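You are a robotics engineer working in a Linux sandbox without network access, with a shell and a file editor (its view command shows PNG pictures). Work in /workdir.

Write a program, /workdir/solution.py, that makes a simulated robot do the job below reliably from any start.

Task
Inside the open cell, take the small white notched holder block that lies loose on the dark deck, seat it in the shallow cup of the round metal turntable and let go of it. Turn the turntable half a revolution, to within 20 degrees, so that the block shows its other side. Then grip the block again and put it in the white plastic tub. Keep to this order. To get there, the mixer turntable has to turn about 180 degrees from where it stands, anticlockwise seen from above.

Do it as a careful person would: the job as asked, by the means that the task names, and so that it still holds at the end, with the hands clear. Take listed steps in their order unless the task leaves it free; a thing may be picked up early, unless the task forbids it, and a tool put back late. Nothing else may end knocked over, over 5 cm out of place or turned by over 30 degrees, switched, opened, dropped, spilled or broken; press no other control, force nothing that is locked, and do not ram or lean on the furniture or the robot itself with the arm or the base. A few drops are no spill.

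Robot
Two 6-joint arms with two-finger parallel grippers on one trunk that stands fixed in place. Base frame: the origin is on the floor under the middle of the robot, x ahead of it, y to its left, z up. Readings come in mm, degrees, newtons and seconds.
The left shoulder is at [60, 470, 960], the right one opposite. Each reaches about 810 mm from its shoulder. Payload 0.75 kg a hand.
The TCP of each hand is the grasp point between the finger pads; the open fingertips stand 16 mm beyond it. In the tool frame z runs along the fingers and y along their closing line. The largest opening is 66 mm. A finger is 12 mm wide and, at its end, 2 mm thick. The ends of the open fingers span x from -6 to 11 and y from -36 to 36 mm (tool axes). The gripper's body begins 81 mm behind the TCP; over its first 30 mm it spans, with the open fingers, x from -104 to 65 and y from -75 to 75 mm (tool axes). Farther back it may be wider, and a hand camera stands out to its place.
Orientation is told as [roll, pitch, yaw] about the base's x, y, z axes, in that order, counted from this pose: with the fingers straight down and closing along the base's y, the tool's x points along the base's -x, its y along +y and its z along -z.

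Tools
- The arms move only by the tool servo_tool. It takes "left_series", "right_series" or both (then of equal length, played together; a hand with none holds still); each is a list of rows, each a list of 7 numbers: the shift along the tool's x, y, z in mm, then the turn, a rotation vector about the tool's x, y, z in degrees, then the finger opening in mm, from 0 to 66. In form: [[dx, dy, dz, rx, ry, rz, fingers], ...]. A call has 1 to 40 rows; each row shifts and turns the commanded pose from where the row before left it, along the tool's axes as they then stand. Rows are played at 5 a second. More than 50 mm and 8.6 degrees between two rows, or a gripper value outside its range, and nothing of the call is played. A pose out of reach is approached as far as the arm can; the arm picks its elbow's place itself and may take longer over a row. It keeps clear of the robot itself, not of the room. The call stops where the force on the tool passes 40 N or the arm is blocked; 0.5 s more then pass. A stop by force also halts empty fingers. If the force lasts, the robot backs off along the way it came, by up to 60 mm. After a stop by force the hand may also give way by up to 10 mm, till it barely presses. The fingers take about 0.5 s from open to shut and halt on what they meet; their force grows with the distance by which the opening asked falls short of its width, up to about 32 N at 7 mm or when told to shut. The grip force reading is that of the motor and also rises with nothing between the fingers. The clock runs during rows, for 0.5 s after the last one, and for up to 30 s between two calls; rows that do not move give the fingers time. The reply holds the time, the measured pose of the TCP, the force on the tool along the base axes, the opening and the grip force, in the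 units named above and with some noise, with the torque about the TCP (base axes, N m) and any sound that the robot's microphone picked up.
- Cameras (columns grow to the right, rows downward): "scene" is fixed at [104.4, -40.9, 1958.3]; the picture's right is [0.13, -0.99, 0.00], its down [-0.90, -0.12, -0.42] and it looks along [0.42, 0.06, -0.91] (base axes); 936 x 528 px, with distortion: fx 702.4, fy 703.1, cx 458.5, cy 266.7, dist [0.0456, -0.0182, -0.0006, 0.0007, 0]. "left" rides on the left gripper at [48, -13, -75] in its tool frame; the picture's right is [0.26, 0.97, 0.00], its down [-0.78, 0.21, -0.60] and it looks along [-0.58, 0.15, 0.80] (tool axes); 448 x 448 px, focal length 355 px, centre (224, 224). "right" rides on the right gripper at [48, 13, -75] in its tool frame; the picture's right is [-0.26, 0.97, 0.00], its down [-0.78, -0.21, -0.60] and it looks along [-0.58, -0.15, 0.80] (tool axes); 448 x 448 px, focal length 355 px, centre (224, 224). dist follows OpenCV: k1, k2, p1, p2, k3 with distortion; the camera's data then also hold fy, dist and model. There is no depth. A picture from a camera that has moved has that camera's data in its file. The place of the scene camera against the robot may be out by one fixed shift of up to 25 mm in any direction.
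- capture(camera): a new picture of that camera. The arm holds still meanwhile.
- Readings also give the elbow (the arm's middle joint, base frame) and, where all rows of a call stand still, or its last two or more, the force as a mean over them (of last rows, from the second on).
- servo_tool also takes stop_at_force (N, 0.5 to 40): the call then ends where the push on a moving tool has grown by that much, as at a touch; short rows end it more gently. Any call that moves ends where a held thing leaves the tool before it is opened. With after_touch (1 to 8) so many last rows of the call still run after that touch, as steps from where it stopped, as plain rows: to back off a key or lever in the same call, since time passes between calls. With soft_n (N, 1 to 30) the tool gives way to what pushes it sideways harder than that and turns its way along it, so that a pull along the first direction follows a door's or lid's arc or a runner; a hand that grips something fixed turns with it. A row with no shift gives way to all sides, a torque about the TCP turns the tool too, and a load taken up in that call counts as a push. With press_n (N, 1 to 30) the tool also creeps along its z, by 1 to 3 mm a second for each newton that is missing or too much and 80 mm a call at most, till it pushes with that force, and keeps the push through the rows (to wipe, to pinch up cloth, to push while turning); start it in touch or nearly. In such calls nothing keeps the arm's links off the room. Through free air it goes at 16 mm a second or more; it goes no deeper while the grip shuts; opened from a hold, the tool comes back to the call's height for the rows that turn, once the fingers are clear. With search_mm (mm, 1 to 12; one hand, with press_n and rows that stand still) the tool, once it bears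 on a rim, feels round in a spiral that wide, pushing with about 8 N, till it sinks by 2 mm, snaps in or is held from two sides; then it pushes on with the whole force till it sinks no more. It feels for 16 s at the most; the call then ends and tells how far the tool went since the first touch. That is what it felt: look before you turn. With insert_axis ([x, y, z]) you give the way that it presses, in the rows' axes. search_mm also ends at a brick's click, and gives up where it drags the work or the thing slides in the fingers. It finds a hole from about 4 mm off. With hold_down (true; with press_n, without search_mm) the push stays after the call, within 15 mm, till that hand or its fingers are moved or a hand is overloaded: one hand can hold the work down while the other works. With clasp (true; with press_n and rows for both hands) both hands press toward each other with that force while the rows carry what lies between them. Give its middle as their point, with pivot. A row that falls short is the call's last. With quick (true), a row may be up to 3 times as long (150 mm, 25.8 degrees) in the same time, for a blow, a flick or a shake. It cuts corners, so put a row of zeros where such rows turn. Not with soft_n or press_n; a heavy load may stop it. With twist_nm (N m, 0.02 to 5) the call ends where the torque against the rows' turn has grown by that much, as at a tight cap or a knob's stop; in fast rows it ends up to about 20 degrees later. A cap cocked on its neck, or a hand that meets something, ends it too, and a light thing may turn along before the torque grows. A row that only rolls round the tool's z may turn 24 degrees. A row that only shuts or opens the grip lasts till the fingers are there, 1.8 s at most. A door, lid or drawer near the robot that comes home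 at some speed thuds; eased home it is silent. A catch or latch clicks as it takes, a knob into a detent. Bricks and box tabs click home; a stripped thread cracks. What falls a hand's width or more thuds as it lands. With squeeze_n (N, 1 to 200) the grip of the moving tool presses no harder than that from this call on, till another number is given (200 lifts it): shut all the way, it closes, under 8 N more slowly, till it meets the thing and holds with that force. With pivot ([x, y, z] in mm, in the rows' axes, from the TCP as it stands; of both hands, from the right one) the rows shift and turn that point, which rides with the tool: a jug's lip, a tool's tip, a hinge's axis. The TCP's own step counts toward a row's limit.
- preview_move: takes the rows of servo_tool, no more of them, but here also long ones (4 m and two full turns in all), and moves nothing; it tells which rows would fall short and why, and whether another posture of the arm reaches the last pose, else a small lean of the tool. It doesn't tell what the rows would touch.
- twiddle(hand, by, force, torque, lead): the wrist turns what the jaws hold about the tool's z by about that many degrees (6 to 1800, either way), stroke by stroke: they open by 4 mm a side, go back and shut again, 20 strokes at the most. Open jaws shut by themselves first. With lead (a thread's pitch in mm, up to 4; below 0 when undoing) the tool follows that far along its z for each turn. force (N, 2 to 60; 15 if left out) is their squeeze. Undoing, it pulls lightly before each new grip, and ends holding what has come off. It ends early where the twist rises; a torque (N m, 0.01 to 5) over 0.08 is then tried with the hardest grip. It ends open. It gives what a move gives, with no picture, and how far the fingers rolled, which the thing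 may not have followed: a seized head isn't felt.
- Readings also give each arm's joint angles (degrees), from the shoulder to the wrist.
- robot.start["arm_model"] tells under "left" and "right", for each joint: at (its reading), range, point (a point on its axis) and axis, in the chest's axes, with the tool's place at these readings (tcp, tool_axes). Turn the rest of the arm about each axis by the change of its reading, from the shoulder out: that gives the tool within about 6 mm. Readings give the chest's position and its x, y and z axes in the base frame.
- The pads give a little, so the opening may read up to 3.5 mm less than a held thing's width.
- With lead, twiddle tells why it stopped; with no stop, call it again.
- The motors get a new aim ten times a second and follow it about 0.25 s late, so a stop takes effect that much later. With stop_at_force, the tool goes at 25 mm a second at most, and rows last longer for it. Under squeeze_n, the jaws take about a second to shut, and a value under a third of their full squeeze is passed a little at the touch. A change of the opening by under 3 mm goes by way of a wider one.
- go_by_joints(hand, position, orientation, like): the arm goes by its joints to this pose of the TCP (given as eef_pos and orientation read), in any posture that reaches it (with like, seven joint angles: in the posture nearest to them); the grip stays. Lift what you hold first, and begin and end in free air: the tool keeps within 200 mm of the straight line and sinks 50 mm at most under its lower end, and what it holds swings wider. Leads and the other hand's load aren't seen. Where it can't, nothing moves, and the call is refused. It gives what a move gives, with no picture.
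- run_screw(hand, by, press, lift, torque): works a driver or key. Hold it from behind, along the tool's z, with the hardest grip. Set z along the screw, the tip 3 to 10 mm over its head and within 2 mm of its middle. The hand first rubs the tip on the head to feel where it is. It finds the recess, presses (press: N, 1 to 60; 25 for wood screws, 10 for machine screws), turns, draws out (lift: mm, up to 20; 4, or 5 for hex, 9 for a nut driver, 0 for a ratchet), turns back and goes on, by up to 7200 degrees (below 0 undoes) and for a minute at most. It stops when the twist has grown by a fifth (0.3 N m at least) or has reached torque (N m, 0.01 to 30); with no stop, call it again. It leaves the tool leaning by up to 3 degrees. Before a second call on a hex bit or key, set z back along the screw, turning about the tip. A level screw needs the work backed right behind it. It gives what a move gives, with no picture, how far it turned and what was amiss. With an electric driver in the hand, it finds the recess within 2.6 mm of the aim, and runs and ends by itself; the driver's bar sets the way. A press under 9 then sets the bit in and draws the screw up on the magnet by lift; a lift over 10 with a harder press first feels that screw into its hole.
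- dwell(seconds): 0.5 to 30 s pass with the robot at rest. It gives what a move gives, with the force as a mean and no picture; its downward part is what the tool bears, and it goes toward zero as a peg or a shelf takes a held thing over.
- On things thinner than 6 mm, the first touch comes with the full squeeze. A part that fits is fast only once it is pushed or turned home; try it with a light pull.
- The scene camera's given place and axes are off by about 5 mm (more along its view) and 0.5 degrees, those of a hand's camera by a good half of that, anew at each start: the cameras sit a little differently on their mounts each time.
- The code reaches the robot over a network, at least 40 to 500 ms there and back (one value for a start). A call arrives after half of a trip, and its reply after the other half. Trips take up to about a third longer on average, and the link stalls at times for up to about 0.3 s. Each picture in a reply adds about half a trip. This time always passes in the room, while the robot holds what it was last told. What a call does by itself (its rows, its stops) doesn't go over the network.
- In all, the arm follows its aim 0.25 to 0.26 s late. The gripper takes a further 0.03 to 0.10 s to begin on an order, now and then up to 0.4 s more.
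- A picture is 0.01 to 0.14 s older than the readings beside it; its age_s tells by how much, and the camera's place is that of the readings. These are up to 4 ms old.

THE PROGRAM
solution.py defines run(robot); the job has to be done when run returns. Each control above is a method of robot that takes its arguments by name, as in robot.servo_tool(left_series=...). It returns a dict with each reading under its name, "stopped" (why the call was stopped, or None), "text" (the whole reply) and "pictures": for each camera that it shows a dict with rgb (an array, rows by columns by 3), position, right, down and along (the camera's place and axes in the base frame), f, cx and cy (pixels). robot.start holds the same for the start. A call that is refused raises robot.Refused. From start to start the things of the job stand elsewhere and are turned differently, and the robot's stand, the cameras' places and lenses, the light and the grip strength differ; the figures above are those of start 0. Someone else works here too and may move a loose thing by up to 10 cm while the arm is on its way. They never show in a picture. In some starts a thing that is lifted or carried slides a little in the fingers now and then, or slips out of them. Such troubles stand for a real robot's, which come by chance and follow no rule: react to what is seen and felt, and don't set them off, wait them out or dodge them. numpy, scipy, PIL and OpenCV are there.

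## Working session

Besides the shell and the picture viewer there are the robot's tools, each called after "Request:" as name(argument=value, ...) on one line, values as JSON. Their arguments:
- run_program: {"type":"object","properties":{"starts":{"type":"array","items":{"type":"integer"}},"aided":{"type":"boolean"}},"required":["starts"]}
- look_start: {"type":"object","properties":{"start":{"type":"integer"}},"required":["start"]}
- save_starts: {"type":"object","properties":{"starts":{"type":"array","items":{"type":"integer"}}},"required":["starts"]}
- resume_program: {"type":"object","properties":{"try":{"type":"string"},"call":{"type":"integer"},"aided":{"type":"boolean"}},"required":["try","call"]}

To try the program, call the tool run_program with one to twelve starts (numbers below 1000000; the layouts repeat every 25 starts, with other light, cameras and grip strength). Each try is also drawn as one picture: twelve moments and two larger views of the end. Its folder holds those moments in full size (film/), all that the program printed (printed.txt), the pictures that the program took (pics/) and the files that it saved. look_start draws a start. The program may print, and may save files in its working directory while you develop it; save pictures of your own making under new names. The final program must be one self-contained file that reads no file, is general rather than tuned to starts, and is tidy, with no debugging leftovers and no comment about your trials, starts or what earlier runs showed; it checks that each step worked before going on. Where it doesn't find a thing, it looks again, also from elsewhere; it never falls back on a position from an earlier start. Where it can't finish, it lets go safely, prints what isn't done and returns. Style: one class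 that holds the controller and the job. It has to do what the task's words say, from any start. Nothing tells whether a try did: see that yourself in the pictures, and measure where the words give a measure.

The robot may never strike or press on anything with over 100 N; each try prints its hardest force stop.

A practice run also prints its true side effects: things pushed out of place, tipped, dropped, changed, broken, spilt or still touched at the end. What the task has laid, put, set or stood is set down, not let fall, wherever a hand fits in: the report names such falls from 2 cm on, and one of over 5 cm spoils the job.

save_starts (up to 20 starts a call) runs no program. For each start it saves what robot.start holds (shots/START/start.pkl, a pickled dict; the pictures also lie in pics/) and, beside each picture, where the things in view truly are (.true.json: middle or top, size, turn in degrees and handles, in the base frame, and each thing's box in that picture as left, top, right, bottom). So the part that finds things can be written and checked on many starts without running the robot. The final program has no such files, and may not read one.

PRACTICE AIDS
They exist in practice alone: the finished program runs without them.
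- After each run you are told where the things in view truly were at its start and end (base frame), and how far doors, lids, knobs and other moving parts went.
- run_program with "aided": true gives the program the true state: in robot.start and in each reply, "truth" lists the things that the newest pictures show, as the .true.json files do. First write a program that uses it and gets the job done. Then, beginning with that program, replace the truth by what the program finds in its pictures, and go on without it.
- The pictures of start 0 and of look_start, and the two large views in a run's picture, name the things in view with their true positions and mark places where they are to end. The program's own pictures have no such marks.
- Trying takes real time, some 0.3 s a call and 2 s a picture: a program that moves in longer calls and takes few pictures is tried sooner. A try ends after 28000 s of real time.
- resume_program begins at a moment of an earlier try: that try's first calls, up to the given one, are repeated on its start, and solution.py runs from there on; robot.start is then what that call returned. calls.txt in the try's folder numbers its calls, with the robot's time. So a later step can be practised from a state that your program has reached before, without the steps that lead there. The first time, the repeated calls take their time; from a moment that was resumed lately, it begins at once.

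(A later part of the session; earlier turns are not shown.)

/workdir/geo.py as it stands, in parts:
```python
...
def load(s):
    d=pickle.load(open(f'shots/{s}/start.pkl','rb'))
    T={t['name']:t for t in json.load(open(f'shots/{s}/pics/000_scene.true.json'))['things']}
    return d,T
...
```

View /workdir/v/a.png

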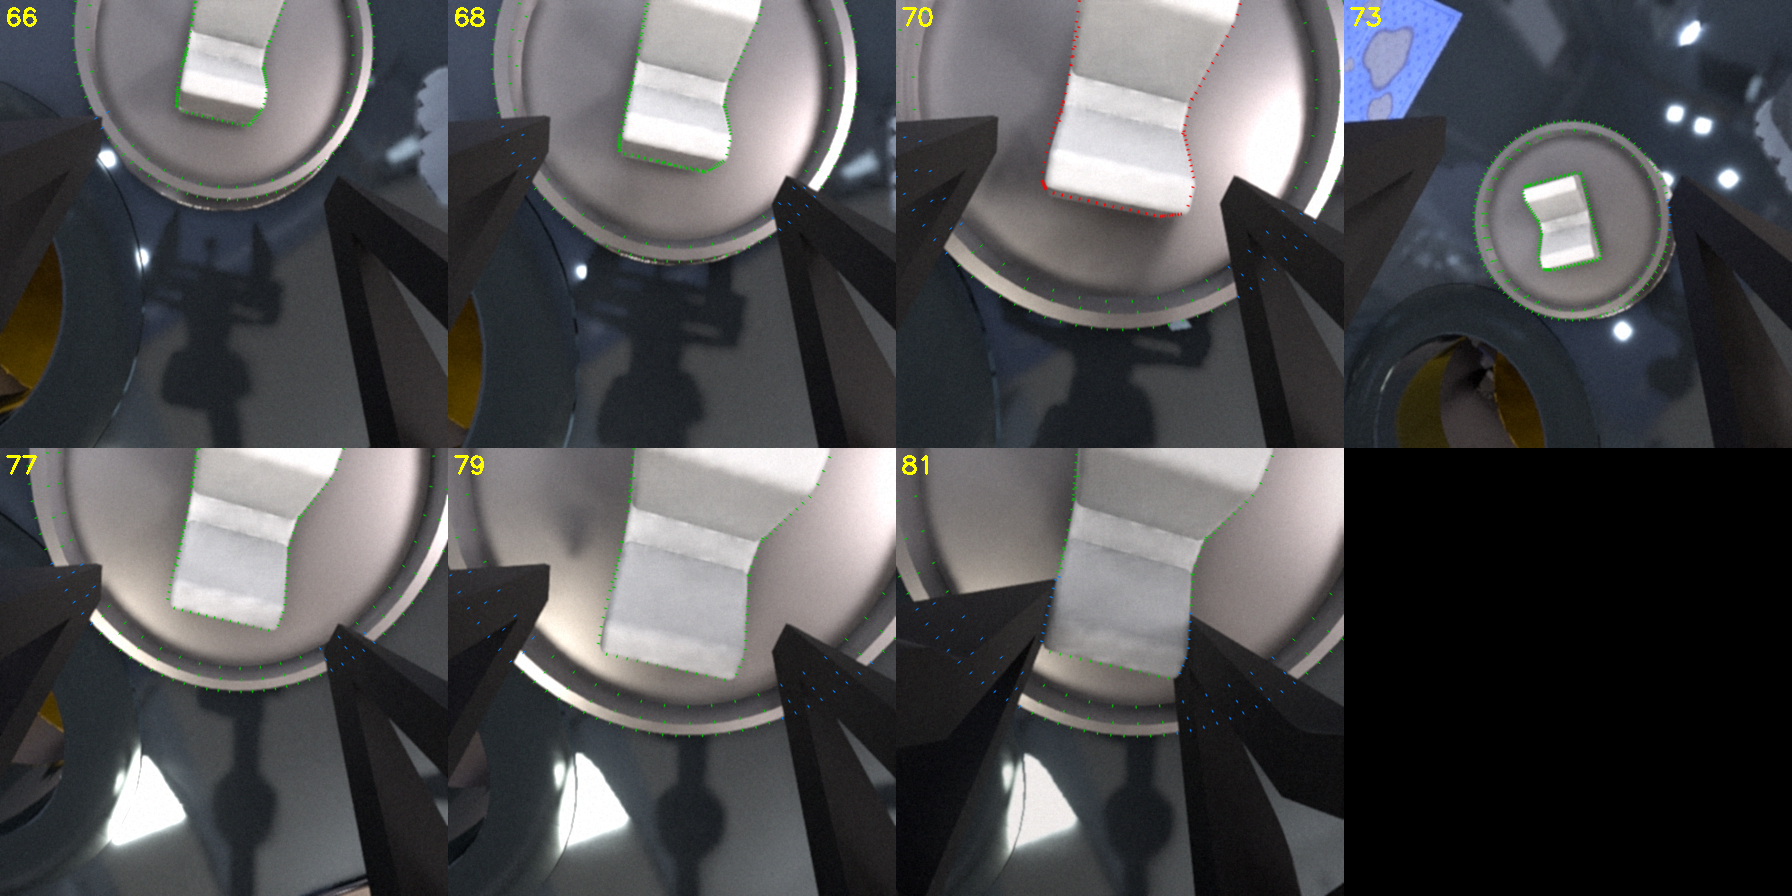

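View /workdir/v/b.png

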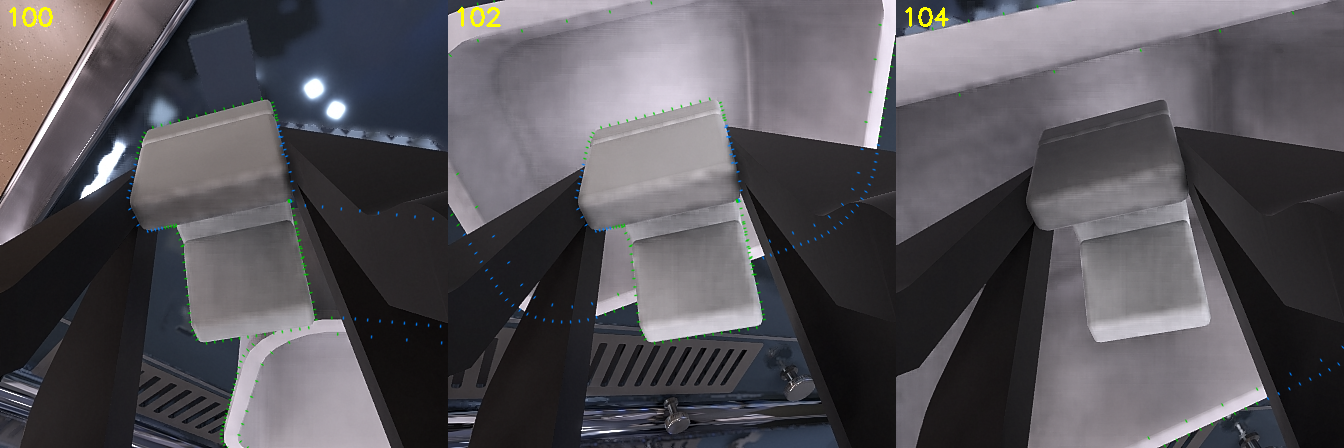

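```bash
cd /workdir
cat tp.py; python3 - <<'E'
import pickle,json,numpy as np
for s in range(40):
    r=pickle.load(open(f'/workdir/shots/{s}/start.pkl','rb'))
    print(s,np.round(r['right_eef_pos']),np.round(r['right_joint angles']),np.round(r['left_eef_pos']))
E
```

```text
from off import *
import sys
def world(s,block_in_cup=False):
    d,T=load(s); j=Job(SimpleNamespace(start=d)); c=T['mixer cup']['top']; t=T['plastic tub']; b=T['large syringe holder']; z=[0]*6
    j.attach('cup','base',frame((c[0]+1.4,c[1],j.CUP_HEIGHT),j.CUP_TILT),z); j.attach('tub','base',frame([*t['centre'][:2],900],(0,0,t['yaw'])),z)
    j.attach('block','base',frame([*b['centre'][:2],915.6],(0,0,b['yaw'])),z); j.seen={'cup','tub','block'}; return j
def desc(j,h,g,ch):
    G=j.grasp(ch[:6])[0]; B=j.placement(h,g,ch[6:],inverse(G))[0]; q=j.joints_for(h,B@G)[0]
    return f'lean {60*ch[2]:.0f}/{25*ch[3]**3:.0f} q4 {q[2]:.0f}'+(f' fall {B[2,3]-919.6:.0f} tilt {np.degrees(np.arccos(B[2,2])):.0f}' if g=='tub' else '')
if __name__=='__main__':
  for s in range(int(sys.argv[1]),25,2):
    j=world(s); t0=time.process_time(); out=[]
    ch,c=j.plan_transfer('left','cup'); out.append(f'cup {c:.0f}')
    j.attach('block','cup',inverse(j.pose('cup'))@j.placement('left','cup',ch[6:],None)[0],[0]*6)
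    ch,c=j.plan_stroke('left',90); T,a=j.stroke_poses(ch,90); q=j.joints_for('left',T)[0]; out.append(f'stroke {c:.0f}')
    ch,c=j.plan_transfer('left','tub'); out.append(f'L {c:.0f} '+desc(j,'left','tub',ch))
    if c>15:
        ch,c=j.plan_transfer('right','tub',pick=False); out.append(f'R {c:.0f} '+desc(j,'right','tub',ch))
        ch,c=j.plan_transfer('left','base',onward=j.grasp(ch[:6])[0]); out.append(f'relay {c:.0f} {j.placement("left","base",ch[6:],None)[0][:2,3].round()}')
    print(s,' | '.join(out),'%.0fs'%(time.process_time()-t0),flush=True)
0 [ 228. -642. 1158.] [-46. -19.   0.  91.   0. 109. -46.] [ 301.  187. 1174.]
1 [ 228. -642. 1158.] [-46. -19.   0.  91.   0. 109. -46.] [ 304.  288. 1176.]
2 [ 228. -642. 1158.] [-46. -19.   0.  91.   0. 109. -46.] [ 291.  202. 1200.]
3 [ 227. -642. 1158.] [-46. -38.   0. 108.  -0.  81. -46.] [ 273.  227. 1198.]
4 [ 227. -642. 1157.] [-46. -38.   0. 108.  -0.  81. -46.] [ 273.  227. 1175.]
5 [ 228. -642. 1158.] [-46. -19.   0.  91.   0. 109. -46.] [ 301.  291. 1176.]
6 [ 228. -642. 1158.] [-46. -19.   0.  91.   0. 109. -46.] [ 288.  207. 1175.]
7 [ 226. -641. 1158.] [-46. -38.   0. 108.  -0.  82. -46.] [ 255.  139. 1175.]
8 [ 227. -642. 1158.] [-46. -38.   0. 108.  -0.  81. -46.] [ 272.  228. 1176.]
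9 [ 228. -643. 1158.] [-46. -19.   0.  91.  -0. 109. -46.] [ 307.  178. 1175.]
10 [ 286. -552. 1158.] [-20. -19.   0.  91.  -0. 109. -20.] [ 290.  204. 1175.]
11 [ 228. -642. 1158.] [-46. -19.   0.  91.  -0. 109. -46.] [ 292.  201. 1176.]
12 [ 228. -643. 1158.] [-46. -19.   0.  91.  -0. 109. -46.] [ 296.  195. 1176.]
13 [ 228. -642. 1159.] [-46. -19.   0.  91.   0. 109. -46.] [ 283.  214. 1175.]
14 [ 228. -643. 1158.] [-46. -19.   0.  91.  -0. 109. -46.] [ 301.  188. 1175.]
15 [ 227. -642. 1158.] [-46. -38.   0. 108.  -0.  81. -46.] [ 312.  280. 1175.]
16 [ 228. -642. 1158.] [-46. -38.   0. 108.  -0.  81. -46.] [ 284.  307. 1176.]
17 [ 271. -102. 1174.] [ 60.  24.   0.  33.   0. 124.  60.] [ 291.  203. 1175.]
18 [ 286. -552. 1158.] [-20. -19.   0.  91.   0. 109. -20.] [ 297.  194. 1175.]
19 [ 228. -642. 1158.] [-46. -19.   0.  91.   0. 109. -46.] [ 276.  222. 1175.]
20 [ 228. -642. 1158.] [-46. -19.   0.  91.   0. 109. -46.] [ 279.  219. 1176.]
21 [ 227. -642. 1158.] [-46. -38.   0. 108.  -0.  81. -46.] [ 303.  289. 1176.]
22 [ 228. -642. 1158.] [-46. -38.   0. 108.  -0.  81. -46.] [ 304.  288. 1176.]
23 [ 300. -470. 1159.] [  0. -19.   0.  91.  -0. 109.  -0.] [ 301.  187. 1175.]
24 [ 228. -642. 1158.] [-46. -19.   0.  91.   0. 109. -46.] [ 267.  233. 1176.]
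25 [ 228. -642. 1158.] [-46. -19.   0.  91.   0. 109. -46.] [ 290.  204. 1175.]
26 [ 228. -642. 1158.] [-46. -19.   0.  91.   0. 109. -46.] [ 275.  222. 1176.]
27 [ 228. -642. 1158.] [-46. -19.   0.  91.   0. 109. -46.] [ 270.  230. 1175.]
28 [ 227. -642. 1158.] [-46. -38.   0. 108.  -0.  81. -46.] [ 270.  231. 1176.]
29 [ 228. -642. 1157.] [-46. -38.   0. 108.  -0.  81. -46.] [ 281.  217. 1176.]
30 [ 228. -642. 1158.] [-46. -19.   0.  91.   0. 109. -46.] [ 294.  199. 1175.]
31 [ 228. -642. 1159.] [-46. -19.   0.  91.   0. 109. -46.] [ 284.  212. 1176.]
32 [ 227. -642. 1159.] [-46. -38.   0. 108.  -0.  81. -46.] [ 274.  224. 1175.]
33 [ 227. -642. 1158.] [-46. -38.   0. 108.  -0.  81. -46.] [ 291.  202. 1176.]
34 [ 228. -643. 1158.] [-46. -19.   0.  91.  -0. 109. -46.] [ 252.  143. 1175.]
35 [ 286. -552. 1158.] [-20. -19.   0.  91.  -0. 109. -20.] [ 259.  131. 1175.]
36 [ 228. -642. 1158.] [-46. -19.   0.  91.  -0. 109. -46.] [ 279.  218. 1176.]
37 [ 272. -102. 1174.] [ 60.  24.   0.  33.   0. 124.  60.] [ 262.  124. 1175.]
38 [ 228. -642. 1159.] [-46. -19.   0.  91.   0. 109. -46.] [ 269.  231. 1176.]
39 [ 228. -643. 1158.] [-46. -19.   0.  91.  -0. 109. -46.] [ 283.  213. 1175.]
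```

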